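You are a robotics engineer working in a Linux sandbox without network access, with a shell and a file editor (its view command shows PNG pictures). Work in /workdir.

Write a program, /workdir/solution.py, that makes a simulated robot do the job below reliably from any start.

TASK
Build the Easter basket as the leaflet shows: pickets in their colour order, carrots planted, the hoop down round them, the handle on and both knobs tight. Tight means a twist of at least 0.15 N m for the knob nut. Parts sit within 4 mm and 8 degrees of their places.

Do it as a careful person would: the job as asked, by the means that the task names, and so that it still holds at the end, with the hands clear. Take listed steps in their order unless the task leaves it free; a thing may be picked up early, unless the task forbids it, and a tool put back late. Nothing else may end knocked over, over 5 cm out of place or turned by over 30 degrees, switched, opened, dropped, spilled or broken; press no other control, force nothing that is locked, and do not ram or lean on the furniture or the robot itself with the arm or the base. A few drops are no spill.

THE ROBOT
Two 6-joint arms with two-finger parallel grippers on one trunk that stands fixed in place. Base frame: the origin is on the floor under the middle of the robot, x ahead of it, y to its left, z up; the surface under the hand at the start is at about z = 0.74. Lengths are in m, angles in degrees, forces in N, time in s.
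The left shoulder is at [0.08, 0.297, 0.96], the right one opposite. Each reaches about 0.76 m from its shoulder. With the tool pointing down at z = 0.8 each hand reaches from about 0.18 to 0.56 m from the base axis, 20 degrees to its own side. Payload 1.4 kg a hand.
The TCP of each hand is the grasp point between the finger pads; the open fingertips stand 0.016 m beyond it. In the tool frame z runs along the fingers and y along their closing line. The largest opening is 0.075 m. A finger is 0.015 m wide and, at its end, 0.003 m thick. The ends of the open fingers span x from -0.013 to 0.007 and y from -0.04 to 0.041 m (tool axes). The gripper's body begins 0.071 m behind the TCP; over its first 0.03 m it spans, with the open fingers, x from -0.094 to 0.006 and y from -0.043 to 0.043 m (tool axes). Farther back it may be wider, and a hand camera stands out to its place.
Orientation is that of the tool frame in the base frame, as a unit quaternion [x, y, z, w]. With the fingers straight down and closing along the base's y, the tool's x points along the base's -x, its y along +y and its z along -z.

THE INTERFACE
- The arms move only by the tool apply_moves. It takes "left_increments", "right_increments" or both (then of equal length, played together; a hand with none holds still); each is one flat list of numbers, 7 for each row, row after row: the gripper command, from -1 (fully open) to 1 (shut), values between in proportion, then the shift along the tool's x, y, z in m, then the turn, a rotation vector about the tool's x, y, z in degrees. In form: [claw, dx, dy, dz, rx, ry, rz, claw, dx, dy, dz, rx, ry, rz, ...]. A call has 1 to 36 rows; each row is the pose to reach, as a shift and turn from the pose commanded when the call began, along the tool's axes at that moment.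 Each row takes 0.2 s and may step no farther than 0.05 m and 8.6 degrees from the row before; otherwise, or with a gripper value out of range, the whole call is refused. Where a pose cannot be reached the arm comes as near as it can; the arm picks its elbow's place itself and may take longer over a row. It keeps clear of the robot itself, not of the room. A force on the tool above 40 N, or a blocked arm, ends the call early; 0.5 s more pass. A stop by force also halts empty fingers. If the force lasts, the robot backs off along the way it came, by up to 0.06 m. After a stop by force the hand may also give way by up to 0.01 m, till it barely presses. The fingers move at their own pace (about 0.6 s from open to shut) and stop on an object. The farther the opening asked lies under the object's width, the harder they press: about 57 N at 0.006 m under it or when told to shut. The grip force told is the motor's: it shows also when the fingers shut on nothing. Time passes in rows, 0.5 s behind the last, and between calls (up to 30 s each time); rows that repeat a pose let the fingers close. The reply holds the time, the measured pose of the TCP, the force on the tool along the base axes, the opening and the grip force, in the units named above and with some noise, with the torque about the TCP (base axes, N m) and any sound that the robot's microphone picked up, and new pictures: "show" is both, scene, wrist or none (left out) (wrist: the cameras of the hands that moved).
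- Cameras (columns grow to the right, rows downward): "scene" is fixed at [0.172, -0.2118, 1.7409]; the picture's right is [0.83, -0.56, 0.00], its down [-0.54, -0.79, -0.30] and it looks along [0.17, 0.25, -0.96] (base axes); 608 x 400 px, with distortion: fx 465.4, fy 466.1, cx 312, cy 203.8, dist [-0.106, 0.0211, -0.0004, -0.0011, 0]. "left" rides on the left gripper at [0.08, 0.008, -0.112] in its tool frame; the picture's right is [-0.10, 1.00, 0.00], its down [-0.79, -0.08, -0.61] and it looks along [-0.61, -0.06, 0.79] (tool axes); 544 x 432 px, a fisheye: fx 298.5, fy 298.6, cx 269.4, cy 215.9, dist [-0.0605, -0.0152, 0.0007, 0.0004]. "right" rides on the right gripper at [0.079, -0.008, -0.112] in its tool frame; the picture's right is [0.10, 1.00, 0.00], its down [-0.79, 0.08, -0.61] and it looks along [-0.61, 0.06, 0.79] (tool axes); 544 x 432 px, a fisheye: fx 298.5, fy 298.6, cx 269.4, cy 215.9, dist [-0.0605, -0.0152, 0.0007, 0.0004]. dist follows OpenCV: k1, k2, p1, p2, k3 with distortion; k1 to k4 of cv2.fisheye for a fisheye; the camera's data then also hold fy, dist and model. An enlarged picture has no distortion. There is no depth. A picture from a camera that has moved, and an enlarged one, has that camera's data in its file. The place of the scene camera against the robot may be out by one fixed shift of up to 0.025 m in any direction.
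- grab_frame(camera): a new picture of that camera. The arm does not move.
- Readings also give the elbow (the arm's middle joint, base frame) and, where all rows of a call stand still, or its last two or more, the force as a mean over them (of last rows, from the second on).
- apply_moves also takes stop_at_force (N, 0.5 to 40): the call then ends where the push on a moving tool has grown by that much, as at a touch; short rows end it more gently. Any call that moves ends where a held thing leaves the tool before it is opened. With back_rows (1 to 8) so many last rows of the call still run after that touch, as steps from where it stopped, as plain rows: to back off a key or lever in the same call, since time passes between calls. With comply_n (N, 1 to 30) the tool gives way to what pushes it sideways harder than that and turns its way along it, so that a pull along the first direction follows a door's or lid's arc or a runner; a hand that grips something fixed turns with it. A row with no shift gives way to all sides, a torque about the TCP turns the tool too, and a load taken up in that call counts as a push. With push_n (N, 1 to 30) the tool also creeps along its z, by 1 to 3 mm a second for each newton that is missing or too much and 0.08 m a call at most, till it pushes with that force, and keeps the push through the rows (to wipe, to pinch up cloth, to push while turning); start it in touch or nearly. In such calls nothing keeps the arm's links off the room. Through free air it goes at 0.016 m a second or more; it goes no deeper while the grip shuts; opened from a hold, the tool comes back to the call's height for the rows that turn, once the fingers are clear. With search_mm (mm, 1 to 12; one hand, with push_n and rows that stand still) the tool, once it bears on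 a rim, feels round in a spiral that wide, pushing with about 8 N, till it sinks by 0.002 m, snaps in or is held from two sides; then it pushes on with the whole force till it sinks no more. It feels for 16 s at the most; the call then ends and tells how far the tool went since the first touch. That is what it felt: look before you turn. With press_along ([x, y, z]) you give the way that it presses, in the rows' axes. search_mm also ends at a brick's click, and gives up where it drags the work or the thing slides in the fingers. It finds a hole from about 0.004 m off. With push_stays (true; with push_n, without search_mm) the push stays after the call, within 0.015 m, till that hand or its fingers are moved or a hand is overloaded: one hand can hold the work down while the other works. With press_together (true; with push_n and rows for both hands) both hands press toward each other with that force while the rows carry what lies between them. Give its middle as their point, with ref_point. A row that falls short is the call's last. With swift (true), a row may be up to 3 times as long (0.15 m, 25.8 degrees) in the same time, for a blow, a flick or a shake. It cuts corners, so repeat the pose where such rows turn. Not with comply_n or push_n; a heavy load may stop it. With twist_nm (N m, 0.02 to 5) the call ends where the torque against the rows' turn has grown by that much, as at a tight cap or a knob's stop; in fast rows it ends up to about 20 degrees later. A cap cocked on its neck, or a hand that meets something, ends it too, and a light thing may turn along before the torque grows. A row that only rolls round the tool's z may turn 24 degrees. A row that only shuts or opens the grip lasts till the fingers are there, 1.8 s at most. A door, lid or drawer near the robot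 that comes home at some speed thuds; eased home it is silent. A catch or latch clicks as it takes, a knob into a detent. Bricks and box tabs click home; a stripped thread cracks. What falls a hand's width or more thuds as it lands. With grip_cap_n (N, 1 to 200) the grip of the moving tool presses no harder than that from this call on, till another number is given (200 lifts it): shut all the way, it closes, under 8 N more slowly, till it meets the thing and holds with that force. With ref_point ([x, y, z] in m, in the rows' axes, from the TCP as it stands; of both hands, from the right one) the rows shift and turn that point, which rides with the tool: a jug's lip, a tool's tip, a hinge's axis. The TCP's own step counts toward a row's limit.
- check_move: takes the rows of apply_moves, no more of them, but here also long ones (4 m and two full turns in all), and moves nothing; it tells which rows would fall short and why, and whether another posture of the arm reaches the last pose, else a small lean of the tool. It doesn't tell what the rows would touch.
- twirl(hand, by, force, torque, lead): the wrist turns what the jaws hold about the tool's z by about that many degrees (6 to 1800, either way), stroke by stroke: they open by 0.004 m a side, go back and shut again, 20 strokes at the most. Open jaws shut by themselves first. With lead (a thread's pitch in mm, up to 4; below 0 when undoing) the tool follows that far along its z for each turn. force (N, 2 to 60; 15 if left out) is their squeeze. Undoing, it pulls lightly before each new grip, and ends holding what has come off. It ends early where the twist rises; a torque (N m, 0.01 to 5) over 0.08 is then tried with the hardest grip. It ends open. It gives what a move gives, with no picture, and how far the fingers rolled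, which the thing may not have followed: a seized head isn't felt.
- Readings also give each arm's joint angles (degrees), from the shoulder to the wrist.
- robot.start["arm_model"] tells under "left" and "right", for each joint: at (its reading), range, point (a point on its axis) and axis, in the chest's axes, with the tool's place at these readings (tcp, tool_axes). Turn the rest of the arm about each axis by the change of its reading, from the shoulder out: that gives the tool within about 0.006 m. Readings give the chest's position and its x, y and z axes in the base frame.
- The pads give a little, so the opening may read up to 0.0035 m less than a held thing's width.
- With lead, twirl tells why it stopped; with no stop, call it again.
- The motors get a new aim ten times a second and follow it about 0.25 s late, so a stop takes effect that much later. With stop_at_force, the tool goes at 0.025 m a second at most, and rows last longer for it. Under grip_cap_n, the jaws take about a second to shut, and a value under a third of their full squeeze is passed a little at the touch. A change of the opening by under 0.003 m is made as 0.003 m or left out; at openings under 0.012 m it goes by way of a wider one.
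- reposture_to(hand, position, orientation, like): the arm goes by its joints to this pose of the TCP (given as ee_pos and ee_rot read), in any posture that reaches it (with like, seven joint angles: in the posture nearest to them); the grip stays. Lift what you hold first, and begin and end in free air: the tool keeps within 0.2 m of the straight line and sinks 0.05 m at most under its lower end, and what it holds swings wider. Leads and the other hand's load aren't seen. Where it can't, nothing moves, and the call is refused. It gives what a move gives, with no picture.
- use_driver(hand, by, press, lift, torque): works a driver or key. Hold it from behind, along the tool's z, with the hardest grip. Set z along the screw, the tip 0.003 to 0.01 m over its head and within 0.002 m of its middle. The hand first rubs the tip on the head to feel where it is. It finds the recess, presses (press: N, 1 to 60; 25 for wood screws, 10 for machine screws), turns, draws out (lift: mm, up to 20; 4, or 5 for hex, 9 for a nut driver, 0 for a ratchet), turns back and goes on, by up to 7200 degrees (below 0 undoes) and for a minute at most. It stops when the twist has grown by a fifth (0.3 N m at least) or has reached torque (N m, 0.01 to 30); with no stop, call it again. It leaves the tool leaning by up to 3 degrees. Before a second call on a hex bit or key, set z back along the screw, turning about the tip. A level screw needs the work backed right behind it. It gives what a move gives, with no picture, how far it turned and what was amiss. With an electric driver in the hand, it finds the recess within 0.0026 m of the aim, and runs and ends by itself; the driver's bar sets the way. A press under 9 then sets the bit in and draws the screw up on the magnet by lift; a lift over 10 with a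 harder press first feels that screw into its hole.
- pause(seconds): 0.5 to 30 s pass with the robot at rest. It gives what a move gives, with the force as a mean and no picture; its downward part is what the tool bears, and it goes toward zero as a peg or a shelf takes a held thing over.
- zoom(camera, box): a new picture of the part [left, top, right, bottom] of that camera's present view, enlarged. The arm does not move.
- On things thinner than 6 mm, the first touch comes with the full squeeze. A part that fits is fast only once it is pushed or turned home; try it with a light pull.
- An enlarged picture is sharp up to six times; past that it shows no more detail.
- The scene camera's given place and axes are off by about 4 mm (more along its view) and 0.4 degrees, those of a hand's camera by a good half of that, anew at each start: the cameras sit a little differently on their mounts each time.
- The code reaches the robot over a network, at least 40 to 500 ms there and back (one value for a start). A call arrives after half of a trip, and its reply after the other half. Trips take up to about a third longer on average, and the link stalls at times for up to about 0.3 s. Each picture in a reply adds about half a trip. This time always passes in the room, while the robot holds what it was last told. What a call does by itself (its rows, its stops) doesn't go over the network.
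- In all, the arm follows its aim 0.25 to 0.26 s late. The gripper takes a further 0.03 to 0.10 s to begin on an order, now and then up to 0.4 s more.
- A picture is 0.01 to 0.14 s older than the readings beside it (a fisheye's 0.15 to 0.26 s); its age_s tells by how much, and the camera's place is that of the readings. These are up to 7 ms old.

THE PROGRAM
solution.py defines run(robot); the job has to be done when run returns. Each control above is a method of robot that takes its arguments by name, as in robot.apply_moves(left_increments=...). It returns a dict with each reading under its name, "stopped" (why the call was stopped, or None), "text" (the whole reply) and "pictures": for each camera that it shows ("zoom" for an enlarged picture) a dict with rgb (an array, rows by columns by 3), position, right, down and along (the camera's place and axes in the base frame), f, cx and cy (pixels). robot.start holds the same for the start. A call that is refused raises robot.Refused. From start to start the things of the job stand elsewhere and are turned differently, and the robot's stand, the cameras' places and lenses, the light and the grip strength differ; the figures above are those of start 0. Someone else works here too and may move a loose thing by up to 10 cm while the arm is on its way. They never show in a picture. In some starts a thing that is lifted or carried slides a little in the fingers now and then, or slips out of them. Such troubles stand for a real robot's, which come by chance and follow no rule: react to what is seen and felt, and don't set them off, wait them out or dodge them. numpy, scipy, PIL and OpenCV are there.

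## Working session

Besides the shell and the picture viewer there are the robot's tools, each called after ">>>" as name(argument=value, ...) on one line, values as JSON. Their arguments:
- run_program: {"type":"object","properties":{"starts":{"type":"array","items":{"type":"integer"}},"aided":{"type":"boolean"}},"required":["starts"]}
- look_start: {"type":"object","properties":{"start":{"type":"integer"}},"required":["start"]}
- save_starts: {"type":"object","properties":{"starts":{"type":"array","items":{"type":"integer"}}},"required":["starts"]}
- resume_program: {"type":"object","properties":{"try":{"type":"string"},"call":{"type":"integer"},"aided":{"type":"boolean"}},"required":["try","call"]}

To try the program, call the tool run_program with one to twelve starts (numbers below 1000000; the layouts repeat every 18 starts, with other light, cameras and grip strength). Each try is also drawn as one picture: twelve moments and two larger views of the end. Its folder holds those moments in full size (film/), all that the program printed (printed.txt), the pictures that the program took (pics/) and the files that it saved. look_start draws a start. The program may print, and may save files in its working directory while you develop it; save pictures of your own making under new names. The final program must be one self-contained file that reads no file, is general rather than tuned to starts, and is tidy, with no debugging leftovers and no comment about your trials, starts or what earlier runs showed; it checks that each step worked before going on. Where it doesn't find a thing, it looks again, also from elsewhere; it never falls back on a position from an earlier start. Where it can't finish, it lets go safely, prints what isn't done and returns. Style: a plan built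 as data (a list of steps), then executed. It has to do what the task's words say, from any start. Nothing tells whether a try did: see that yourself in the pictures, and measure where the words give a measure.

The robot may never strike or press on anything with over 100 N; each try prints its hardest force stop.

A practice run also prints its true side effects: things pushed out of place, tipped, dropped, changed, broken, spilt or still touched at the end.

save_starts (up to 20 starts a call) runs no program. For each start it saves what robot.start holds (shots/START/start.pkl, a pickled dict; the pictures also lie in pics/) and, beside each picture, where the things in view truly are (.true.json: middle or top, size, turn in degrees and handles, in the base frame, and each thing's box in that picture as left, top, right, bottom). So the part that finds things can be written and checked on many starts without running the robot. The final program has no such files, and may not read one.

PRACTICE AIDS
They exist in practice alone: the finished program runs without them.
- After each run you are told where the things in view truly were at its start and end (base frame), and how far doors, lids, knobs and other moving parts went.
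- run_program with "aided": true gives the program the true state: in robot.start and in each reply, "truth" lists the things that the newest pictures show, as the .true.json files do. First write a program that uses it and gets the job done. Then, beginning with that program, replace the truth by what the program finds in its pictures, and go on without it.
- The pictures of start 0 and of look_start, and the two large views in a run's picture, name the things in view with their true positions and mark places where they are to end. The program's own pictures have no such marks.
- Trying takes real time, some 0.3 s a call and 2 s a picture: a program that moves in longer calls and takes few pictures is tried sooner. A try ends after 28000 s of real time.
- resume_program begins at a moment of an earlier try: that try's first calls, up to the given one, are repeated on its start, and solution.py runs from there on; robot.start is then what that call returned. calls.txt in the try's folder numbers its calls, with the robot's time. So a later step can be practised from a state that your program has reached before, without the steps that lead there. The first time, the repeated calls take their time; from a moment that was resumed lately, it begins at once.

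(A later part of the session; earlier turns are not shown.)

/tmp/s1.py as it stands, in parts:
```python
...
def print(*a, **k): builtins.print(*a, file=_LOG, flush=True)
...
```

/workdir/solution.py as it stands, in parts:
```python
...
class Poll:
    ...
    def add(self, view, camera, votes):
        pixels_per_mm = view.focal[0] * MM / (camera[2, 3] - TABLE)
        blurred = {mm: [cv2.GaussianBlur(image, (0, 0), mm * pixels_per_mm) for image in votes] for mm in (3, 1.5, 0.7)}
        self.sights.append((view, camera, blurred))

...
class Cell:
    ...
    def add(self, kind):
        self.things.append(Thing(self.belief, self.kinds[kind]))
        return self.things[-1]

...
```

>>> run_program(starts=[2144,2145,2146,2147,2148,2151])

```text
start 2144: the program ran to its end; ended at 1434 s after 824 calls; force stops 0; side effects: none; picture: runs/082_start2144/film.png
truly, at the start (base frame, m): basket base middle [0.41, -0.078, 0.816], turned 100.0 degrees; pink picket middle [0.504, 0.174, 0.791], turned -83.0 degrees; yellow picket middle [0.467, 0.117, 0.791], turned -83.0 degrees; blue picket middle [0.417, 0.163, 0.791], turned -83.0 degrees; lilac picket middle [0.548, 0.18, 0.791], turned -83.0 degrees; lilac picket middle [0.511, 0.123, 0.791], turned -83.0 degrees; blue picket middle [0.461, 0.169, 0.791], turned -83.0 degrees; yellow picket middle [0.423, 0.112, 0.791], turned -83.0 degrees; pink picket middle [0.554, 0.128, 0.791], turned -83.0 degrees; felt carrot middle [0.21, 0.152, 0.798], turned -86.0 degrees; felt carrot middle [0.214, 0.096, 0.798], turned -86.0 degrees; felt carrot middle [0.217, 0.04, 0.798], turned -86.0 degrees; basket hoop middle [0.447, -0.302, 0.747], turned -171.0 degrees; basket handle middle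 [0.216, -0.133, 0.757], turned 66.0 degrees; knob nut middle [0.537, -0.027, 0.752], turned 85.0 degrees; knob nut middle [0.241, -0.36, 0.752], turned 80.0 degrees
truly, at the end (base frame, m): basket base middle [0.374, -0.056, 0.816], turned 121.0 degrees; pink picket middle [0.313, -0.039, 0.791], turned -59.0 degrees; yellow picket middle [0.418, -0.048, 0.791], turned -59.0 degrees; blue picket middle [0.345, -0.092, 0.791], turned -59.0 degrees; lilac picket middle [0.361, -0.118, 0.791], turned -59.0 degrees; lilac picket middle [0.385, 0.004, 0.791], turned -59.0 degrees; blue picket middle [0.401, -0.022, 0.791], turned -59.0 degrees; yellow picket middle [0.329, -0.066, 0.791], turned -59.0 degrees; pink picket middle [0.434, -0.074, 0.791], turned -59.0 degrees; felt carrot middle [0.373, -0.057, 0.798], turned -29.0 degrees; felt carrot middle [0.353, -0.022, 0.798], turned -149.0 degrees; felt carrot middle [0.394, -0.09, 0.798], turned 31.0 degrees; basket hoop middle [0.374, -0.056, 0.811], turned 121.0 degrees; basket handle middle [0.373, -0.056, 0.892], turned -59.0 degrees; knob nut middle [0.334, 0.01, 0.894], turned 72.0 degrees; knob nut middle [0.414, -0.123, 0.894], turned -132.0 degrees
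A knob nut is tight: the wrist reads 0.33 N m.
A knob nut is tight: the wrist reads 0.42 N m.
The basket is built.

start 2145: the program ran to its end; ended at 1559 s after 850 calls; force stops 0; side effects: none; picture: runs/082_start2145/film.png
truly, at the start (base frame, m): basket base middle [0.428, -0.063, 0.816], turned -88.0 degrees; pink picket middle [0.467, 0.14, 0.791], turned -99.0 degrees; yellow picket middle [0.415, 0.095, 0.791], turned -99.0 degrees; blue picket middle [0.38, 0.153, 0.791], turned -99.0 degrees; lilac picket middle [0.51, 0.133, 0.791], turned -99.0 degrees; lilac picket middle [0.459, 0.089, 0.791], turned -99.0 degrees; blue picket middle [0.423, 0.147, 0.791], turned -99.0 degrees; yellow picket middle [0.372, 0.102, 0.791], turned -99.0 degrees; pink picket middle [0.502, 0.082, 0.791], turned -99.0 degrees; felt carrot middle [0.262, 0.07, 0.798], turned -95.0 degrees; felt carrot middle [0.258, 0.015, 0.798], turned -95.0 degrees; felt carrot middle [0.253, -0.041, 0.798], turned -95.0 degrees; basket hoop middle [0.461, -0.304, 0.747], turned 125.0 degrees; basket handle middle [0.208, 0.219, 0.757], turned -89.0 degrees; knob nut middle [0.529, -0.163, 0.752], turned -40.0 degrees; knob nut middle [0.226, -0.172, 0.752], turned 103.0 degrees
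truly, at the end (base frame, m): basket base middle [0.362, -0.137, 0.816], turned 20.0 degrees; pink picket middle [0.332, -0.194, 0.791], turned 20.0 degrees; yellow picket middle [0.362, -0.094, 0.791], turned -160.0 degrees; blue picket middle [0.391, -0.173, 0.791], turned 20.0 degrees; lilac picket middle [0.42, -0.163, 0.791], turned 20.0 degrees; lilac picket middle [0.303, -0.112, 0.791], turned 20.0 degrees; blue picket middle [0.332, -0.102, 0.791], turned 20.0 degrees; yellow picket middle [0.361, -0.181, 0.791], turned 20.0 degrees; pink picket middle [0.391, -0.082, 0.791], turned 20.0 degrees; felt carrot middle [0.361, -0.138, 0.798], turned -57.0 degrees; felt carrot middle [0.324, -0.151, 0.798], turned -40.0 degrees; felt carrot middle [0.399, -0.125, 0.798], turned 140.0 degrees; basket hoop middle [0.361, -0.137, 0.811], turned -160.0 degrees; basket handle middle [0.361, -0.138, 0.892], turned 20.0 degrees; knob nut middle [0.435, -0.111, 0.894], turned 72.0 degrees; knob nut middle [0.288, -0.164, 0.894], turned -142.0 degrees
A knob nut is tight: the wrist reads 0.39 N m.
A knob nut is tight: the wrist reads 0.31 N m.
The basket is built.

start 2146: the program ran to its end; ended at 1579 s after 926 calls; force stops 0; side effects: none; picture: runs/082_start2146/film.png
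truly, at the start (base frame, m): basket base middle [0.549, 0.055, 0.816], turned -81.0 degrees; pink picket middle [0.566, 0.301, 0.791], turned -89.0 degrees; yellow picket middle [0.523, 0.248, 0.791], turned -89.0 degrees; blue picket middle [0.478, 0.3, 0.791], turned -89.0 degrees; lilac picket middle [0.61, 0.301, 0.791], turned -89.0 degrees; lilac picket middle [0.567, 0.249, 0.791], turned -89.0 degrees; blue picket middle [0.522, 0.3, 0.791], turned -89.0 degrees; yellow picket middle [0.479, 0.248, 0.791], turned -89.0 degrees; pink picket middle [0.611, 0.249, 0.791], turned -89.0 degrees; felt carrot middle [0.355, 0.264, 0.798], turned -100.0 degrees; felt carrot middle [0.345, 0.209, 0.798], turned -100.0 degrees; felt carrot middle [0.336, 0.153, 0.798], turned -100.0 degrees; basket hoop middle [0.45, -0.167, 0.747], turned 72.0 degrees; basket handle middle [0.421, 0.102, 0.757], turned -91.0 degrees; knob nut middle [0.638, -0.08, 0.752], turned 84.0 degrees; knob nut middle [0.334, 0.047, 0.752], turned 33.0 degrees
truly, at the end (base frame, m): basket base middle [0.425, -0.155, 0.816], turned -91.0 degrees; pink picket middle [0.383, -0.108, 0.791], turned -91.0 degrees; yellow picket middle [0.382, -0.139, 0.791], turned 89.0 degrees; blue picket middle [0.382, -0.169, 0.791], turned -91.0 degrees; lilac picket middle [0.47, -0.11, 0.791], turned -91.0 degrees; lilac picket middle [0.381, -0.2, 0.791], turned -91.0 degrees; blue picket middle [0.466, -0.14, 0.791], turned -91.0 degrees; yellow picket middle [0.465, -0.171, 0.791], turned -91.0 degrees; pink picket middle [0.467, -0.202, 0.791], turned -92.0 degrees; felt carrot middle [0.424, -0.195, 0.798], turned -150.0 degrees; felt carrot middle [0.426, -0.115, 0.798], turned 179.0 degrees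; felt carrot middle [0.425, -0.155, 0.798], turned 74.0 degrees; basket hoop middle [0.425, -0.156, 0.811], turned 89.0 degrees; basket handle middle [0.426, -0.156, 0.892], turned -91.0 degrees; knob nut middle [0.427, -0.077, 0.894], turned 100.0 degrees; knob nut middle [0.424, -0.233, 0.894], turned 51.0 degrees
Trying again: the knob nut is not where it was.
A knob nut is tight: the wrist reads 0.35 N m.
A knob nut is tight: the wrist reads 0.41 N m.
The basket is built.

start 2147: the program ran to its end; ended at 1469 s after 797 calls; force stops 0; side effects: none; picture: runs/082_start2147/film.png
truly, at the start (base frame, m): basket base middle [0.408, 0.045, 0.816], turned 169.0 degrees; pink picket middle [0.416, 0.229, 0.791], turned -91.0 degrees; yellow picket middle [0.371, 0.177, 0.791], turned -91.0 degrees; blue picket middle [0.328, 0.23, 0.791], turned -91.0 degrees; lilac picket middle [0.46, 0.228, 0.791], turned -91.0 degrees; lilac picket middle [0.415, 0.177, 0.791], turned -91.0 degrees; blue picket middle [0.372, 0.229, 0.791], turned -91.0 degrees; yellow picket middle [0.327, 0.178, 0.791], turned -91.0 degrees; pink picket middle [0.459, 0.176, 0.791], turned -91.0 degrees; felt carrot middle [0.256, 0.259, 0.798], turned -92.0 degrees; felt carrot middle [0.254, 0.203, 0.798], turned -92.0 degrees; felt carrot middle [0.253, 0.147, 0.798], turned -92.0 degrees; basket hoop middle [0.458, -0.19, 0.747], turned 99.0 degrees; basket handle middle [0.216, -0.117, 0.757], turned 104.0 degrees; knob nut middle [0.272, 0.023, 0.752], turned -2.0 degrees; knob nut middle [0.349, -0.157, 0.752], turned -154.0 degrees
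truly, at the end (base frame, m): basket base middle [0.381, 0.034, 0.816], turned 89.0 degrees; pink picket middle [0.423, -0.013, 0.791], turned -91.0 degrees; yellow picket middle [0.338, 0.05, 0.791], turned 89.0 degrees; blue picket middle [0.424, 0.049, 0.791], turned -91.0 degrees; lilac picket middle [0.425, 0.08, 0.791], turned -91.0 degrees; lilac picket middle [0.337, -0.012, 0.791], turned -91.0 degrees; blue picket middle [0.338, 0.019, 0.791], turned -91.0 degrees; yellow picket middle [0.424, 0.018, 0.791], turned -91.0 degrees; pink picket middle [0.339, 0.081, 0.791], turned -91.0 degrees; felt carrot middle [0.381, 0.033, 0.798], turned 179.0 degrees; felt carrot middle [0.382, 0.074, 0.798], turned 118.0 degrees; felt carrot middle [0.38, -0.006, 0.798], turned -31.0 degrees; basket hoop middle [0.38, 0.033, 0.811], turned 89.0 degrees; basket handle middle [0.38, 0.033, 0.892], turned 89.0 degrees; knob nut middle [0.382, 0.112, 0.894], turned 12.0 degrees; knob nut middle [0.38, -0.044, 0.894], turned -124.0 degrees
A knob nut is tight: the wrist reads 0.51 N m.
A knob nut is tight: the wrist reads 0.39 N m.
The basket is built.

start 2148: the program ran to its end; ended at 2019 s after 973 calls; force stops 0; side effects: none; picture: runs/082_start2148/film.png
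truly, at the start (base frame, m): basket base middle [0.533, -0.023, 0.816], turned -105.0 degrees; pink picket middle [0.531, 0.203, 0.791], turned -92.0 degrees; yellow picket middle [0.486, 0.153, 0.791], turned -92.0 degrees; blue picket middle [0.443, 0.206, 0.791], turned -92.0 degrees; lilac picket middle [0.575, 0.202, 0.791], turned -92.0 degrees; lilac picket middle [0.53, 0.151, 0.791], turned -92.0 degrees; blue picket middle [0.487, 0.205, 0.791], turned -92.0 degrees; yellow picket middle [0.442, 0.154, 0.791], turned -92.0 degrees; pink picket middle [0.574, 0.15, 0.791], turned -92.0 degrees; felt carrot middle [0.37, 0.109, 0.798], turned -99.0 degrees; felt carrot middle [0.361, 0.053, 0.798], turned -99.0 degrees; felt carrot middle [0.353, -0.002, 0.798], turned -99.0 degrees; basket hoop middle [0.477, -0.276, 0.747], turned -12.0 degrees; basket handle middle [0.426, -0.387, 0.757], turned -2.0 degrees; knob nut middle [0.343, -0.17, 0.752], turned -134.0 degrees; knob nut middle [0.409, -0.085, 0.752], turned -32.0 degrees
truly, at the end (base frame, m): basket base middle [0.428, -0.244, 0.816], turned 70.0 degrees; pink picket middle [0.45, -0.302, 0.791], turned 70.0 degrees; yellow picket middle [0.393, -0.214, 0.791], turned -111.0 degrees; blue picket middle [0.474, -0.244, 0.791], turned 70.0 degrees; lilac picket middle [0.372, -0.272, 0.791], turned 69.0 degrees; lilac picket middle [0.485, -0.215, 0.791], turned 70.0 degrees; blue picket middle [0.382, -0.243, 0.791], turned 69.0 degrees; yellow picket middle [0.462, -0.272, 0.792], turned 70.0 degrees; pink picket middle [0.404, -0.185, 0.791], turned -110.0 degrees; felt carrot middle [0.429, -0.244, 0.798], turned 71.0 degrees; felt carrot middle [0.414, -0.281, 0.798], turned 130.0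 degrees; felt carrot middle [0.442, -0.206, 0.798], turned 129.0 degrees; basket hoop middle [0.428, -0.244, 0.811], turned 70.0 degrees; basket handle middle [0.428, -0.244, 0.892], turned 69.0 degrees; knob nut middle [0.401, -0.317, 0.894], turned -167.0 degrees; knob nut middle [0.455, -0.17, 0.894], turned -77.0 degrees
Trying again: the knob nut is not where it was.
A knob nut is tight: the wrist reads 0.34 N m.
A knob nut is tight: the wrist reads 0.35 N m.
The basket is built.

start 2151: the program ran to its end; ended at 2270 s after 1101 calls; force stops 0; side effects: none; picture: runs/082_start2151/film.png
truly, at the start (base frame, m): basket base middle [0.551, 0.002, 0.816], turned 164.0 degrees; pink picket middle [0.594, 0.229, 0.791], turned -93.0 degrees; yellow picket middle [0.547, 0.179, 0.791], turned -93.0 degrees; blue picket middle [0.506, 0.233, 0.791], turned -93.0 degrees; lilac picket middle [0.638, 0.227, 0.791], turned -93.0 degrees; lilac picket middle [0.591, 0.177, 0.791], turned -93.0 degrees; blue picket middle [0.55, 0.231, 0.791], turned -93.0 degrees; yellow picket middle [0.503, 0.181, 0.791], turned -93.0 degrees; pink picket middle [0.635, 0.175, 0.791], turned -93.0 degrees; felt carrot middle [0.387, 0.233, 0.798], turned -105.0 degrees; felt carrot middle [0.372, 0.178, 0.798], turned -105.0 degrees; felt carrot middle [0.358, 0.124, 0.798], turned -105.0 degrees; basket hoop middle [0.586, -0.237, 0.747], turned 77.0 degrees; basket handle middle [0.385, -0.017, 0.757], turned -96.0 degrees; knob nut middle [0.412, -0.232, 0.752], turned 147.0 degrees; knob nut middle [0.294, -0.177, 0.752], turned -81.0 degrees
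truly, at the end (base frame, m): basket base middle [0.514, -0.181, 0.816], turned -93.0 degrees; pink picket middle [0.473, -0.132, 0.791], turned -94.0 degrees; yellow picket middle [0.472, -0.163, 0.791], turned -93.0 degrees; blue picket middle [0.557, -0.168, 0.791], turned 87.0 degrees; lilac picket middle [0.468, -0.225, 0.791], turned -93.0 degrees; lilac picket middle [0.559, -0.136, 0.791], turned 87.0 degrees; blue picket middle [0.47, -0.194, 0.791], turned -93.0 degrees; yellow picket middle [0.554, -0.199, 0.791], turned 87.0 degrees; pink picket middle [0.552, -0.23, 0.791], turned 87.0 degrees; felt carrot middle [0.515, -0.141, 0.798], turned 29.0 degrees; felt carrot middle [0.511, -0.221, 0.798], turned -3.0 degrees; felt carrot middle [0.514, -0.18, 0.798], turned 84.0 degrees; basket hoop middle [0.513, -0.181, 0.811], turned 87.0 degrees; basket handle middle [0.513, -0.181, 0.892], turned 87.0 degrees; knob nut middle [0.51, -0.259, 0.894], turned 145.0 degrees; knob nut middle [0.518, -0.103, 0.894], turned -160.0 degrees
Trying again: the carrot is not where it was.
A knob nut is tight: the wrist reads 0.37 N m.
Trying again: the knob nut is not where it was.
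A knob nut is tight: the wrist reads 0.34 N m.
The basket is built.
```

```bash
cd /workdir && cat > dev/chk.py <<'E'
import re,sys,numpy as np
for line in sys.stdin:
    if not line.strip(): continue
    name,rest=line.split(':',1)
    it=[(n.strip(),np.array([float(x),float(y),float(z)]),float(t)) for n,x,y,z,t in re.findall(r'([a-z ]+) middle \[([-\d.]+), ([-\d.]+), ([-\d.]+)\], turned ([-\d.]+)',rest)]
    _,b,t=it[0]; c,s=np.cos(np.radians(t)),np.sin(np.radians(t))
    X={'lilac':-46.5,'blue':-15.5,'yellow':15.5,'pink':46.5}
    worst={}; ang=0; used=set()
    for n,p,a in it[1:]:
        d=(p-b)*1000; l=np.array([c*d[0]+s*d[1],-s*d[0]+c*d[1],p[2]*1000])
        if 'picket' in n: g=[(X[n.split()[0]]*k,43*k,791.5) for k in (1,-1)]
        elif 'carrot' in n: g=[(x,0,797.7) for x in (-40,0,40)]
        elif 'hoop' in n: g=[(0,0,811)]
        elif 'handle' in n: g=[(0,0,892)]
        else: g=[(x,0,894.4) for x in (-78,78)]
        e=np.linalg.norm(np.array(g)-l,axis=1); k=n.split()[-1]; used.add(g[e.argmin()])
        worst[k]=max(worst.get(k,0),e.min())
        if k in('picket','hoop','handle'): ang=max(ang,abs((a-t+90)%180-90))
    print(name,{k:round(float(v),1) for k,v in worst.items()},'turn',ang,'places filled',len(used))
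E
python3 dev/chk.py <<'E'
2144: basket base middle [0.374, -0.056, 0.816], turned 121.0 degrees; pink picket middle [0.313, -0.039, 0.791], turned -59.0 degrees; yellow picket middle [0.418, -0.048, 0.791], turned -59.0 degrees; blue picket middle [0.345, -0.092, 0.791], turned -59.0 degrees; lilac picket middle [0.361, -0.118, 0.791], turned -59.0 degrees; lilac picket middle [0.385, 0.004, 0.791], turned -59.0 degrees; blue picket middle [0.401, -0.022, 0.791], turned -59.0 degrees; yellow picket middle [0.329, -0.066, 0.791], turned -59.0 degrees; pink picket middle [0.434, -0.074, 0.791], turned -59.0 degrees; felt carrot middle [0.373, -0.057, 0.798], turned -29.0 degrees; felt carrot middle [0.353, -0.022, 0.798], turned -149.0 degrees; felt carrot middle [0.394, -0.09, 0.798], turned 31.0 degrees; basket hoop middle [0.374, -0.056, 0.811], turned 121.0 degrees; basket handle middle [0.373, -0.056, 0.892], turned -59.0 degrees; knob nut middle [0.334, 0.01, 0.894], turned 72.0 degrees; knob nut middle [0.414, -0.123, 0.894], turned -132.0 degrees
2145: basket base middle [0.362, -0.137, 0.816], turned 20.0 degrees; pink picket middle [0.332, -0.194, 0.791], turned 20.0 degrees; yellow picket middle [0.362, -0.094, 0.791], turned -160.0 degrees; blue picket middle [0.391, -0.173, 0.791], turned 20.0 degrees; lilac picket middle [0.42, -0.163, 0.791], turned 20.0 degrees; lilac picket middle [0.303, -0.112, 0.791], turned 20.0 degrees; blue picket middle [0.332, -0.102, 0.791], turned 20.0 degrees; yellow picket middle [0.361, -0.181, 0.791], turned 20.0 degrees; pink picket middle [0.391, -0.082, 0.791], turned 20.0 degrees; felt carrot middle [0.361, -0.138, 0.798], turned -57.0 degrees; felt carrot middle [0.324, -0.151, 0.798], turned -40.0 degrees; felt carrot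 middle [0.399, -0.125, 0.798], turned 140.0 degrees; basket hoop middle [0.361, -0.137, 0.811], turned -160.0 degrees; basket handle middle [0.361, -0.138, 0.892], turned 20.0 degrees; knob nut middle [0.435, -0.111, 0.894], turned 72.0 degrees; knob nut middle [0.288, -0.164, 0.894], turned -142.0 degrees
2146: basket base middle [0.425, -0.155, 0.816], turned -91.0 degrees; pink picket middle [0.383, -0.108, 0.791], turned -91.0 degrees; yellow picket middle [0.382, -0.139, 0.791], turned 89.0 degrees; blue picket middle [0.382, -0.169, 0.791], turned -91.0 degrees; lilac picket middle [0.47, -0.11, 0.791], turned -91.0 degrees; lilac picket middle [0.381, -0.2, 0.791], turned -91.0 degrees; blue picket middle [0.466, -0.14, 0.791], turned -91.0 degrees; yellow picket middle [0.465, -0.171, 0.791], turned -91.0 degrees; pink picket middle [0.467, -0.202, 0.791], turned -92.0 degrees; felt carrot middle [0.424, -0.195, 0.798], turned -150.0 degrees; felt carrot middle [0.426, -0.115, 0.798], turned 179.0 degrees; felt carrot middle [0.425, -0.155, 0.798], turned 74.0 degrees; basket hoop middle [0.425, -0.156, 0.811], turned 89.0 degrees; basket handle middle [0.426, -0.156, 0.892], turned -91.0 degrees; knob nut middle [0.427, -0.077, 0.894], turned 100.0 degrees; knob nut middle [0.424, -0.233, 0.894], turned 51.0 degrees
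2147: basket base middle [0.381, 0.034, 0.816], turned 89.0 degrees; pink picket middle [0.423, -0.013, 0.791], turned -91.0 degrees; yellow picket middle [0.338, 0.05, 0.791], turned 89.0 degrees; blue picket middle [0.424, 0.049, 0.791], turned -91.0 degrees; lilac picket middle [0.425, 0.08, 0.791], turned -91.0 degrees; lilac picket middle [0.337, -0.012, 0.791], turned -91.0 degrees; blue picket middle [0.338, 0.019, 0.791], turned -91.0 degrees; yellow picket middle [0.424, 0.018, 0.791], turned -91.0 degrees; pink picket middle [0.339, 0.081, 0.791], turned -91.0 degrees; felt carrot middle [0.381, 0.033, 0.798], turned 179.0 degrees; felt carrot middle [0.382, 0.074, 0.798], turned 118.0 degrees; felt carrot middle [0.38, -0.006, 0.798], turned -31.0 degrees; basket hoop middle [0.38, 0.033, 0.811], turned 89.0 degrees; basket handle middle [0.38, 0.033, 0.892], turned 89.0 degrees; knob nut middle [0.382, 0.112, 0.894], turned 12.0 degrees; knob nut middle [0.38, -0.044, 0.894], turned -124.0 degrees
2148: basket base middle [0.428, -0.244, 0.816], turned 70.0 degrees; pink picket middle [0.45, -0.302, 0.791], turned 70.0 degrees; yellow picket middle [0.393, -0.214, 0.791], turned -111.0 degrees; blue picket middle [0.474, -0.244, 0.791], turned 70.0 degrees; lilac picket middle [0.372, -0.272, 0.791], turned 69.0 degrees; lilac picket middle [0.485, -0.215, 0.791], turned 70.0 degrees; blue picket middle [0.382, -0.243, 0.791], turned 69.0 degrees; yellow picket middle [0.462, -0.272, 0.792], turned 70.0 degrees; pink picket middle [0.404, -0.185, 0.791], turned -110.0 degrees; felt carrot middle [0.429, -0.244, 0.798], turned 71.0 degrees; felt carrot middle [0.414, -0.281, 0.798], turned 130.0 degrees; felt carrot middle [0.442, -0.206, 0.798], turned 129.0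 degrees; basket hoop middle [0.428, -0.244, 0.811], turned 70.0 degrees; basket handle middle [0.428, -0.244, 0.892], turned 69.0 degrees; knob nut middle [0.401, -0.317, 0.894], turned -167.0 degrees; knob nut middle [0.455, -0.17, 0.894], turned -77.0 degrees
2151: basket base middle [0.514, -0.181, 0.816], turned -93.0 degrees; pink picket middle [0.473, -0.132, 0.791], turned -94.0 degrees; yellow picket middle [0.472, -0.163, 0.791], turned -93.0 degrees; blue picket middle [0.557, -0.168, 0.791], turned 87.0 degrees; lilac picket middle [0.468, -0.225, 0.791], turned -93.0 degrees; lilac picket middle [0.559, -0.136, 0.791], turned 87.0 degrees; blue picket middle [0.47, -0.194, 0.791], turned -93.0 degrees; yellow picket middle [0.554, -0.199, 0.791], turned 87.0 degrees; pink picket middle [0.552, -0.23, 0.791], turned 87.0 degrees; felt carrot middle [0.515, -0.141, 0.798], turned 29.0 degrees; felt carrot middle [0.511, -0.221, 0.798], turned -3.0 degrees; felt carrot middle [0.514, -0.18, 0.798], turned 84.0 degrees; basket hoop middle [0.513, -0.181, 0.811], turned 87.0 degrees; basket handle middle [0.513, -0.181, 0.892], turned 87.0 degrees; knob nut middle [0.51, -0.259, 0.894], turned 145.0 degrees; knob nut middle [0.518, -0.103, 0.894], turned -160.0 degrees
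E
cp solution.py bak/final_082.py; md5sum solution.py; ls runs/082_start2151; head -3 runs/082_start2151/calls.txt | cut -c1-250
```

```text
2144 {'picket': 2.8, 'carrot': 1.4, 'hoop': 0.0, 'handle': 1.0, 'nut': 1.0} turn 0 places filled 15
2145 {'picket': 2.8, 'carrot': 1.8, 'hoop': 1.0, 'handle': 1.4, 'nut': 0.9} turn 0 places filled 15
2146 {'picket': 2.8, 'carrot': 0.4, 'hoop': 1.0, 'handle': 1.4, 'nut': 0.8} turn 1.0 places filled 15
2147 {'picket': 0.6, 'carrot': 1.0, 'hoop': 1.4, 'handle': 1.4, 'nut': 0.5} turn 0 places filled 15
2148 {'picket': 2.6, 'carrot': 1.0, 'hoop': 0.0, 'handle': 0.0, 'nut': 0.9} turn 1.0 places filled 15
2151 {'picket': 2.6, 'carrot': 1.1, 'hoop': 1.0, 'handle': 1.0, 'nut': 0.4} turn 1.0 places filled 15
8049c28067cb05869230d3b225be5853  solution.py
calls.txt
film
film.png
pics
printed.txt
solution.py
1 3.6 s apply_moves
2 7.1 s apply_moves
3 7.5 s zoom
```

View /workdir/runs/082_start2151/film.png

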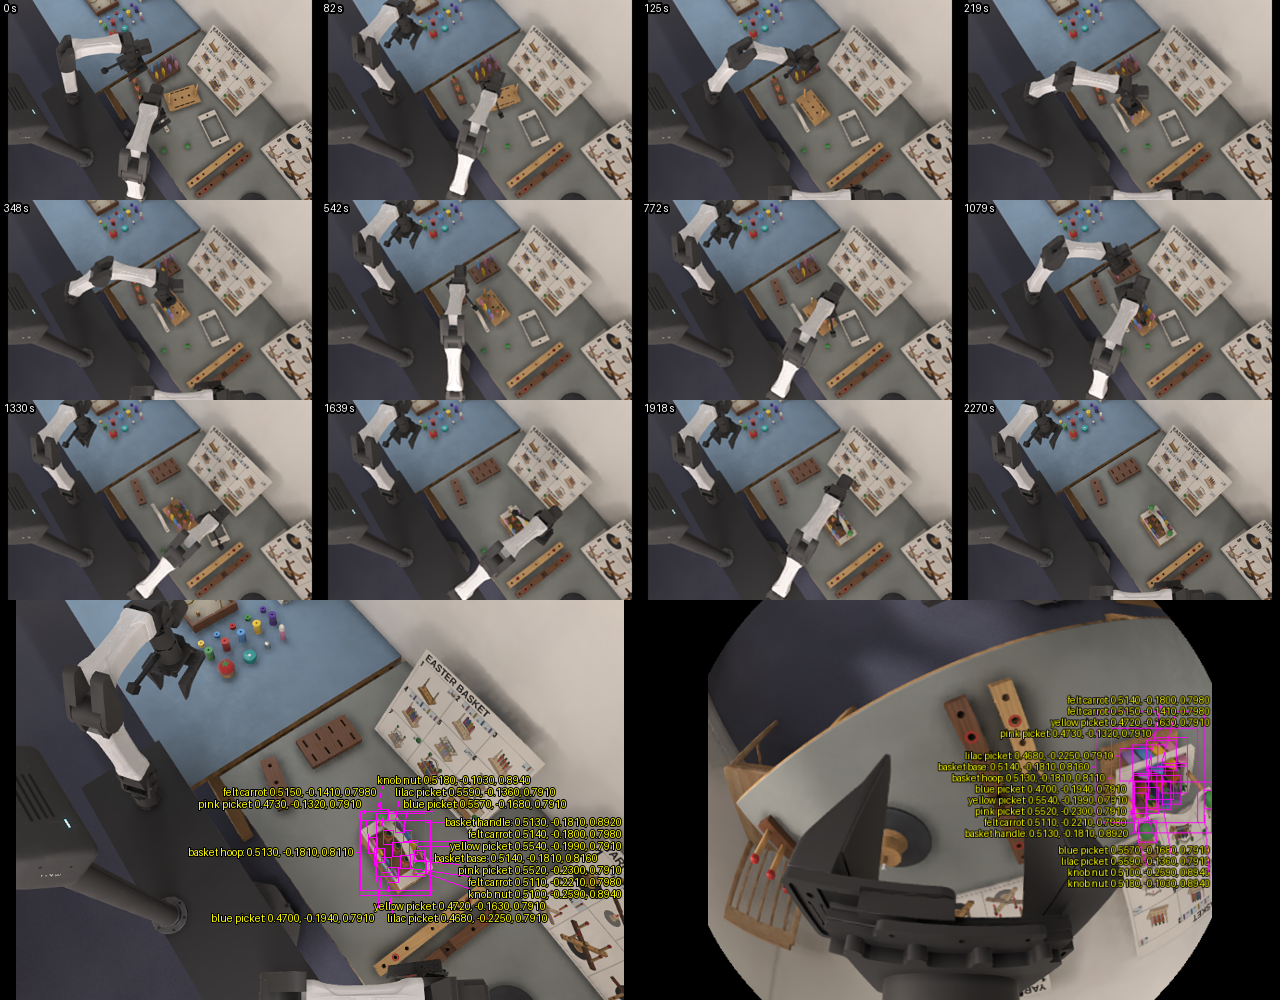

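>>> run_program(starts=[2153,2155,2158,2159,2160,2161,2167,2168])

```text
start 2153: the program ran to its end; ended at 1547 s after 856 calls; force stops 0; side effects: none; picture: runs/083_start2153/film.png
truly, at the start (base frame, m): basket base middle [0.522, 0.031, 0.816], turned -166.0 degrees; pink picket middle [0.533, 0.219, 0.791], turned -82.0 degrees; yellow picket middle [0.498, 0.161, 0.791], turned -82.0 degrees; blue picket middle [0.446, 0.206, 0.791], turned -82.0 degrees; lilac picket middle [0.577, 0.226, 0.791], turned -82.0 degrees; lilac picket middle [0.541, 0.168, 0.791], turned -82.0 degrees; blue picket middle [0.49, 0.213, 0.791], turned -82.0 degrees; yellow picket middle [0.454, 0.155, 0.791], turned -82.0 degrees; pink picket middle [0.585, 0.174, 0.791], turned -82.0 degrees; felt carrot middle [0.355, 0.256, 0.798], turned -90.0 degrees; felt carrot middle [0.355, 0.2, 0.798], turned -90.0 degrees; felt carrot middle [0.355, 0.144, 0.798], turned -90.0 degrees; basket hoop middle [0.475, -0.178, 0.747], turned 111.0 degrees; basket handle middle [0.333, -0.176, 0.757], turned 94.0 degrees; knob nut middle [0.618, -0.199, 0.752], turned 157.0 degrees; knob nut middle [0.311, 0.076, 0.752], turned -145.0 degrees
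truly, at the end (base frame, m): basket base middle [0.428, -0.155, 0.816], turned 85.0 degrees; pink picket middle [0.389, -0.104, 0.791], turned -95.0 degrees; yellow picket middle [0.469, -0.174, 0.791], turned -95.0 degrees; blue picket middle [0.384, -0.166, 0.791], turned -95.0 degrees; lilac picket middle [0.475, -0.112, 0.791], turned -95.0 degrees; lilac picket middle [0.384, -0.197, 0.791], turned -95.0 degrees; blue picket middle [0.472, -0.143, 0.791], turned -95.0 degrees; yellow picket middle [0.387, -0.135, 0.791], turned -95.0 degrees; pink picket middle [0.467, -0.205, 0.791], turned 85.0 degrees; felt carrot middle [0.432, -0.115, 0.798], turned 144.0 degrees; felt carrot middle [0.428, -0.155, 0.798], turned -94.0 degrees; felt carrot middle [0.425, -0.195, 0.798], turned 130.0 degrees; basket hoop middle [0.428, -0.155, 0.811], turned 85.0 degrees; basket handle middle [0.428, -0.155, 0.892], turned 85.0 degrees; knob nut middle [0.435, -0.077, 0.894], turned 154.0 degrees; knob nut middle [0.421, -0.233, 0.894], turned 154.0 degrees
Trying again: no free way.
A knob nut is tight: the wrist reads 0.31 N m.
A knob nut is tight: the wrist reads 0.32 N m.
The basket is built.

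start 2155: the program ran to its end; ended at 1906 s after 896 calls; force stops 0; side effects: none; picture: runs/083_start2155/film.png
truly, at the start (base frame, m): basket base middle [0.513, 0.085, 0.816], turned 90.0 degrees; pink picket middle [0.422, 0.348, 0.791], turned -80.0 degrees; yellow picket middle [0.388, 0.289, 0.791], turned -80.0 degrees; blue picket middle [0.336, 0.333, 0.791], turned -80.0 degrees; lilac picket middle [0.466, 0.355, 0.791], turned -80.0 degrees; lilac picket middle [0.431, 0.296, 0.791], turned -80.0 degrees; blue picket middle [0.379, 0.34, 0.791], turned -80.0 degrees; yellow picket middle [0.345, 0.281, 0.791], turned -80.0 degrees; pink picket middle [0.475, 0.304, 0.791], turned -80.0 degrees; felt carrot middle [0.266, 0.338, 0.798], turned -102.0 degrees; felt carrot middle [0.255, 0.283, 0.798], turned -102.0 degrees; felt carrot middle [0.243, 0.228, 0.798], turned -102.0 degrees; basket hoop middle [0.302, -0.022, 0.747], turned 81.0 degrees; basket handle middle [0.191, -0.047, 0.757], turned -83.0 degrees; knob nut middle [0.376, 0.152, 0.752], turned 85.0 degrees; knob nut middle [0.417, -0.166, 0.752], turned -143.0 degrees
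truly, at the end (base frame, m): basket base middle [0.352, -0.008, 0.816], turned 115.0 degrees; pink picket middle [0.41, -0.032, 0.791], turned 115.0 degrees; yellow picket middle [0.396, -0.005, 0.791], turned 115.0 degrees; blue picket middle [0.385, 0.024, 0.791], turned -65.0 degrees; lilac picket middle [0.372, 0.052, 0.791], turned -65.0 degrees; lilac picket middle [0.332, -0.068, 0.791], turned 115.0 degrees; blue picket middle [0.319, -0.04, 0.791], turned -65.0 degrees; yellow picket middle [0.307, -0.012, 0.791], turned -65.0 degrees; pink picket middle [0.293, 0.016, 0.791], turned -65.0 degrees; felt carrot middle [0.369, -0.044, 0.798], turned 24.0 degrees; felt carrot middle [0.352, -0.008, 0.798], turned -155.0 degrees; felt carrot middle [0.335, 0.028, 0.798], turned -82.0 degrees; basket hoop middle [0.351, -0.008, 0.811], turned 115.0 degrees; basket handle middle [0.353, -0.008, 0.892], turned -65.0 degrees; knob nut middle [0.319, 0.062, 0.894], turned 82.0 degrees; knob nut middle [0.385, -0.079, 0.894], turned -82.0 degrees
Trying again: the right arm stopped: it fell short.
A knob nut is tight: the wrist reads 0.39 N m.
A knob nut is tight: the wrist reads 0.31 N m.
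The basket is built.

start 2158: the program ran to its end; ended at 1651 s after 932 calls; force stops 0; side effects: none; picture: runs/083_start2158/film.png
truly, at the start (base frame, m): basket base middle [0.563, -0.038, 0.816], turned -68.0 degrees; pink picket middle [0.581, 0.199, 0.791], turned -87.0 degrees; yellow picket middle [0.54, 0.144, 0.791], turned -87.0 degrees; blue picket middle [0.493, 0.194, 0.791], turned -87.0 degrees; lilac picket middle [0.624, 0.201, 0.791], turned -87.0 degrees; lilac picket middle [0.583, 0.147, 0.791], turned -87.0 degrees; blue picket middle [0.537, 0.196, 0.791], turned -87.0 degrees; yellow picket middle [0.496, 0.142, 0.791], turned -87.0 degrees; pink picket middle [0.627, 0.149, 0.791], turned -87.0 degrees; felt carrot middle [0.355, 0.186, 0.798], turned -100.0 degrees; felt carrot middle [0.345, 0.131, 0.798], turned -100.0 degrees; felt carrot middle [0.336, 0.076, 0.798], turned -100.0 degrees; basket hoop middle [0.562, -0.27, 0.747], turned 149.0 degrees; basket handle middle [0.426, 0.103, 0.757], turned -102.0 degrees; knob nut middle [0.35, -0.1, 0.752], turned -29.0 degrees; knob nut middle [0.296, -0.238, 0.752], turned -121.0 degrees
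truly, at the end (base frame, m): basket base middle [0.414, -0.142, 0.816], turned 46.0 degrees; pink picket middle [0.411, -0.204, 0.791], turned 46.0 degrees; yellow picket middle [0.394, -0.101, 0.791], turned -134.0 degrees; blue picket middle [0.454, -0.159, 0.791], turned 46.0 degrees; lilac picket middle [0.351, -0.145, 0.791], turned -134.0 degrees; lilac picket middle [0.477, -0.139, 0.791], turned 47.0 degrees; blue picket middle [0.373, -0.123, 0.791], turned -134.0 degrees; yellow picket middle [0.433, -0.182, 0.791], turned 46.0 degrees; pink picket middle [0.415, -0.079, 0.791], turned -134.0 degrees; felt carrot middle [0.414, -0.142, 0.798], turned -30.0 degrees; felt carrot middle [0.387, -0.17, 0.798], turned 31.0 degrees; felt carrot middle [0.442, -0.114, 0.798], turned 150.0 degrees; basket hoop middle [0.414, -0.143, 0.811], turned -134.0 degrees; basket handle middle [0.415, -0.142, 0.892], turned -134.0 degrees; knob nut middle [0.468, -0.086, 0.894], turned 30.0 degrees; knob nut middle [0.36, -0.198, 0.894], turned 3.0 degrees
A knob nut is tight: the wrist reads 0.38 N m.
A knob nut is tight: the wrist reads 0.33 N m.
The basket is built.

start 2159: the program ran to its end; ended at 1628 s after 948 calls; force stops 0; side effects: none; picture: runs/083_start2159/film.png
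truly, at the start (base frame, m): basket base middle [0.543, 0.13, 0.816], turned 168.0 degrees; pink picket middle [0.561, 0.306, 0.791], turned -98.0 degrees; yellow picket middle [0.51, 0.261, 0.791], turned -98.0 degrees; blue picket middle [0.474, 0.319, 0.791], turned -98.0 degrees; lilac picket middle [0.605, 0.3, 0.791], turned -98.0 degrees; lilac picket middle [0.554, 0.255, 0.791], turned -98.0 degrees; blue picket middle [0.518, 0.313, 0.791], turned -98.0 degrees; yellow picket middle [0.467, 0.267, 0.791], turned -98.0 degrees; pink picket middle [0.597, 0.249, 0.791], turned -98.0 degrees; felt carrot middle [0.357, 0.225, 0.798], turned -87.0 degrees; felt carrot middle [0.36, 0.169, 0.798], turned -87.0 degrees; felt carrot middle [0.363, 0.113, 0.798], turned -87.0 degrees; basket hoop middle [0.503, -0.161, 0.747], turned 0.0 degrees; basket handle middle [0.3, 0.035, 0.757], turned -94.0 degrees; knob nut middle [0.299, -0.124, 0.752], turned 29.0 degrees; knob nut middle [0.622, -0.01, 0.752], turned 65.0 degrees
truly, at the end (base frame, m): basket base middle [0.395, -0.032, 0.816], turned -90.0 degrees; pink picket middle [0.352, 0.014, 0.791], turned -90.0 degrees; yellow picket middle [0.438, -0.047, 0.791], turned -90.0 degrees; blue picket middle [0.352, -0.048, 0.791], turned -90.0 degrees; lilac picket middle [0.438, 0.015, 0.791], turned -90.0 degrees; lilac picket middle [0.352, -0.079, 0.791], turned -89.0 degrees; blue picket middle [0.438, -0.016, 0.791], turned 91.0 degrees; yellow picket middle [0.352, -0.017, 0.791], turned -90.0 degrees; pink picket middle [0.436, -0.078, 0.791], turned -90.0 degrees; felt carrot middle [0.394, 0.008, 0.798], turned -178.0 degrees; felt carrot middle [0.396, -0.072, 0.798], turned -58.0 degrees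; felt carrot middle [0.395, -0.032, 0.798], turned 77.0 degrees; basket hoop middle [0.395, -0.032, 0.811], turned 90.0 degrees; basket handle middle [0.395, -0.032, 0.892], turned -90.0 degrees; knob nut middle [0.395, -0.11, 0.894], turned -28.0 degrees; knob nut middle [0.395, 0.046, 0.894], turned 110.0 degrees
Trying again: the carrot is not where it was.
A knob nut is tight: the wrist reads 0.33 N m.
A knob nut is tight: the wrist reads 0.31 N m.
The basket is built.

start 2160: the program ran to its end; ended at 1458 s after 815 calls; force stops 0; side effects: none; picture: runs/083_start2160/film.png
truly, at the start (base frame, m): basket base middle [0.502, -0.021, 0.816], turned 167.0 degrees; pink picket middle [0.472, 0.298, 0.791], turned -92.0 degrees; yellow picket middle [0.426, 0.248, 0.791], turned -92.0 degrees; blue picket middle [0.384, 0.302, 0.791], turned -92.0 degrees; lilac picket middle [0.516, 0.297, 0.791], turned -92.0 degrees; lilac picket middle [0.47, 0.246, 0.791], turned -92.0 degrees; blue picket middle [0.428, 0.3, 0.791], turned -92.0 degrees; yellow picket middle [0.382, 0.25, 0.791], turned -92.0 degrees; pink picket middle [0.514, 0.245, 0.791], turned -92.0 degrees; felt carrot middle [0.264, 0.226, 0.798], turned -96.0 degrees; felt carrot middle [0.258, 0.171, 0.798], turned -96.0 degrees; felt carrot middle [0.253, 0.115, 0.798], turned -96.0 degrees; basket hoop middle [0.487, -0.214, 0.747], turned -142.0 degrees; basket handle middle [0.332, -0.064, 0.757], turned 73.0 degrees; knob nut middle [0.299, -0.285, 0.752], turned -61.0 degrees; knob nut middle [0.382, 0.107, 0.752], turned 103.0 degrees
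truly, at the end (base frame, m): basket base middle [0.46, 0.103, 0.816], turned -114.0 degrees; pink picket middle [0.442, 0.162, 0.791], turned 66.0 degrees; yellow picket middle [0.429, 0.133, 0.791], turned -114.0 degrees; blue picket middle [0.505, 0.099, 0.791], turned 66.0 degrees; lilac picket middle [0.518, 0.127, 0.791], turned 66.0 degrees; lilac picket middle [0.404, 0.077, 0.791], turned -114.0 degrees; blue picket middle [0.416, 0.105, 0.791], turned -114.0 degrees; yellow picket middle [0.493, 0.071, 0.791], turned 66.0 degrees; pink picket middle [0.48, 0.043, 0.791], turned -114.0 degrees; felt carrot middle [0.46, 0.103, 0.798], turned 96.0 degrees; felt carrot middle [0.476, 0.139, 0.798], turned 159.0 degrees; felt carrot middle [0.443, 0.066, 0.798], turned -55.0 degrees; basket hoop middle [0.46, 0.102, 0.811], turned -114.0 degrees; basket handle middle [0.46, 0.102, 0.892], turned 66.0 degrees; knob nut middle [0.428, 0.032, 0.894], turned -102.0 degrees; knob nut middle [0.492, 0.174, 0.894], turned 95.0 degrees
A knob nut is tight: the wrist reads 0.38 N m.
A knob nut is tight: the wrist reads 0.38 N m.
The basket is built.
The last look did not confirm: yellow picket.

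start 2161: the program ran to its end; ended at 1392 s after 815 calls; force stops 0; side effects: none; picture: runs/083_start2161/film.png
truly, at the start (base frame, m): basket base middle [0.449, -0.079, 0.816], turned -141.0 degrees; pink picket middle [0.477, 0.19, 0.791], turned -95.0 degrees; yellow picket middle [0.428, 0.142, 0.791], turned -95.0 degrees; blue picket middle [0.389, 0.197, 0.791], turned -95.0 degrees; lilac picket middle [0.52, 0.186, 0.791], turned -95.0 degrees; lilac picket middle [0.472, 0.138, 0.791], turned -95.0 degrees; blue picket middle [0.433, 0.194, 0.791], turned -95.0 degrees; yellow picket middle [0.384, 0.146, 0.791], turned -95.0 degrees; pink picket middle [0.516, 0.134, 0.791], turned -95.0 degrees; felt carrot middle [0.269, 0.158, 0.798], turned -92.0 degrees; felt carrot middle [0.267, 0.102, 0.798], turned -92.0 degrees; felt carrot middle [0.264, 0.047, 0.798], turned -92.0 degrees; basket hoop middle [0.456, -0.267, 0.747], turned -11.0 degrees; basket handle middle [0.295, -0.088, 0.757], turned -88.0 degrees; knob nut middle [0.236, -0.224, 0.752], turned -138.0 degrees; knob nut middle [0.351, -0.377, 0.752], turned -172.0 degrees
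truly, at the end (base frame, m): basket base middle [0.395, -0.066, 0.816], turned -79.0 degrees; pink picket middle [0.344, -0.028, 0.791], turned -79.0 degrees; yellow picket middle [0.44, -0.072, 0.791], turned -79.0 degrees; blue picket middle [0.356, -0.089, 0.791], turned -79.0 degrees; lilac picket middle [0.362, -0.119, 0.791], turned -79.0 degrees; lilac picket middle [0.426, -0.012, 0.791], turned -79.0 degrees; blue picket middle [0.432, -0.043, 0.791], turned -79.0 degrees; yellow picket middle [0.35, -0.058, 0.791], turned -79.0 degrees; pink picket middle [0.445, -0.103, 0.791], turned -79.0 degrees; felt carrot middle [0.394, -0.065, 0.798], turned 114.0 degrees; felt carrot middle [0.387, -0.026, 0.798], turned -139.0 degrees; felt carrot middle [0.403, -0.105, 0.798], turned -20.0 degrees; basket hoop middle [0.394, -0.065, 0.811], turned -79.0 degrees; basket handle middle [0.394, -0.066, 0.892], turned -79.0 degrees; knob nut middle [0.38, 0.011, 0.894], turned -107.0 degrees; knob nut middle [0.41, -0.142, 0.894], turned -70.0 degrees
A knob nut is tight: the wrist reads 0.35 N m.
A knob nut is tight: the wrist reads 0.34 N m.
The basket is built.

start 2167: the program ran to its end; ended at 1435 s after 809 calls; force stops 0; side effects: none; picture: runs/083_start2167/film.png
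truly, at the start (base frame, m): basket base middle [0.477, 0.036, 0.816], turned -24.0 degrees; pink picket middle [0.486, 0.238, 0.791], turned -87.0 degrees; yellow picket middle [0.445, 0.183, 0.791], turned -87.0 degrees; blue picket middle [0.399, 0.233, 0.791], turned -87.0 degrees; lilac picket middle [0.53, 0.24, 0.791], turned -87.0 degrees; lilac picket middle [0.489, 0.186, 0.791], turned -87.0 degrees; blue picket middle [0.443, 0.235, 0.791], turned -87.0 degrees; yellow picket middle [0.402, 0.181, 0.791], turned -87.0 degrees; pink picket middle [0.533, 0.188, 0.791], turned -87.0 degrees; felt carrot middle [0.278, 0.198, 0.798], turned -68.0 degrees; felt carrot middle [0.299, 0.146, 0.798], turned -68.0 degrees; felt carrot middle [0.32, 0.094, 0.798], turned -68.0 degrees; basket hoop middle [0.491, -0.183, 0.747], turned 121.0 degrees; basket handle middle [0.281, -0.074, 0.757], turned -104.0 degrees; knob nut middle [0.291, -0.225, 0.752], turned 56.0 degrees; knob nut middle [0.361, -0.146, 0.752], turned -138.0 degrees
truly, at the end (base frame, m): basket base middle [0.42, 0.035, 0.816], turned -104.0 degrees; pink picket middle [0.389, 0.091, 0.791], turned -104.0 degrees; yellow picket middle [0.456, 0.011, 0.791], turned 76.0 degrees; blue picket middle [0.375, 0.03, 0.791], turned -104.0 degrees; lilac picket middle [0.367, 0.0, 0.791], turned -104.0 degrees; lilac picket middle [0.472, 0.07, 0.791], turned -104.0 degrees; blue picket middle [0.465, 0.04, 0.791], turned -104.0 degrees; yellow picket middle [0.382, 0.061, 0.791], turned -104.0 degrees; pink picket middle [0.449, -0.02, 0.791], turned -104.0 degrees; felt carrot middle [0.42, 0.036, 0.798], turned 62.0 degrees; felt carrot middle [0.411, -0.004, 0.798], turned -44.0 degrees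; felt carrot middle [0.429, 0.074, 0.798], turned -89.0 degrees; basket hoop middle [0.419, 0.036, 0.811], turned -104.0 degrees; basket handle middle [0.42, 0.036, 0.892], turned 76.0 degrees; knob nut middle [0.438, 0.111, 0.894], turned 73.0 degrees; knob nut middle [0.401, -0.041, 0.894], turned -103.0 degrees
A knob nut is tight: the wrist reads 0.38 N m.
A knob nut is tight: the wrist reads 0.35 N m.
The basket is built.

start 2168: the program ran to its end; ended at 1541 s after 919 calls; force stops 0; side effects: none; picture: runs/083_start2168/film.png
truly, at the start (base frame, m): basket base middle [0.491, 0.006, 0.816], turned 77.0 degrees; pink picket middle [0.516, 0.252, 0.791], turned -90.0 degrees; yellow picket middle [0.472, 0.2, 0.791], turned -90.0 degrees; blue picket middle [0.428, 0.252, 0.791], turned -90.0 degrees; lilac picket middle [0.56, 0.252, 0.791], turned -90.0 degrees; lilac picket middle [0.516, 0.2, 0.791], turned -90.0 degrees; blue picket middle [0.472, 0.252, 0.791], turned -90.0 degrees; yellow picket middle [0.428, 0.2, 0.791], turned -90.0 degrees; pink picket middle [0.56, 0.2, 0.791], turned -90.0 degrees; felt carrot middle [0.363, 0.224, 0.798], turned -90.0 degrees; felt carrot middle [0.363, 0.168, 0.798], turned -90.0 degrees; felt carrot middle [0.363, 0.112, 0.798], turned -90.0 degrees; basket hoop middle [0.448, -0.224, 0.747], turned 96.0 degrees; basket handle middle [0.36, -0.05, 0.757], turned -92.0 degrees; knob nut middle [0.285, 0.11, 0.752], turned 67.0 degrees; knob nut middle [0.304, -0.141, 0.752], turned -101.0 degrees
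truly, at the end (base frame, m): basket base middle [0.443, -0.199, 0.816], turned 87.0 degrees; pink picket middle [0.403, -0.151, 0.791], turned -93.0 degrees; yellow picket middle [0.485, -0.217, 0.791], turned 87.0 degrees; blue picket middle [0.399, -0.212, 0.791], turned -93.0 degrees; lilac picket middle [0.488, -0.155, 0.791], turned -93.0 degrees; lilac picket middle [0.397, -0.243, 0.791], turned -93.0 degrees; blue picket middle [0.487, -0.186, 0.791], turned -93.0 degrees; yellow picket middle [0.401, -0.181, 0.791], turned -93.0 degrees; pink picket middle [0.483, -0.248, 0.791], turned -92.0 degrees; felt carrot middle [0.445, -0.16, 0.798], turned 177.0 degrees; felt carrot middle [0.443, -0.199, 0.798], turned -153.0 degrees; felt carrot middle [0.441, -0.239, 0.798], turned 132.0 degrees; basket hoop middle [0.442, -0.2, 0.811], turned 87.0 degrees; basket handle middle [0.443, -0.2, 0.892], turned 87.0 degrees; knob nut middle [0.447, -0.121, 0.894], turned 19.0 degrees; knob nut middle [0.439, -0.277, 0.894], turned -83.0 degrees
A knob nut is tight: the wrist reads 0.33 N m.
A knob nut is tight: the wrist reads 0.33 N m.
The basket is built.
```

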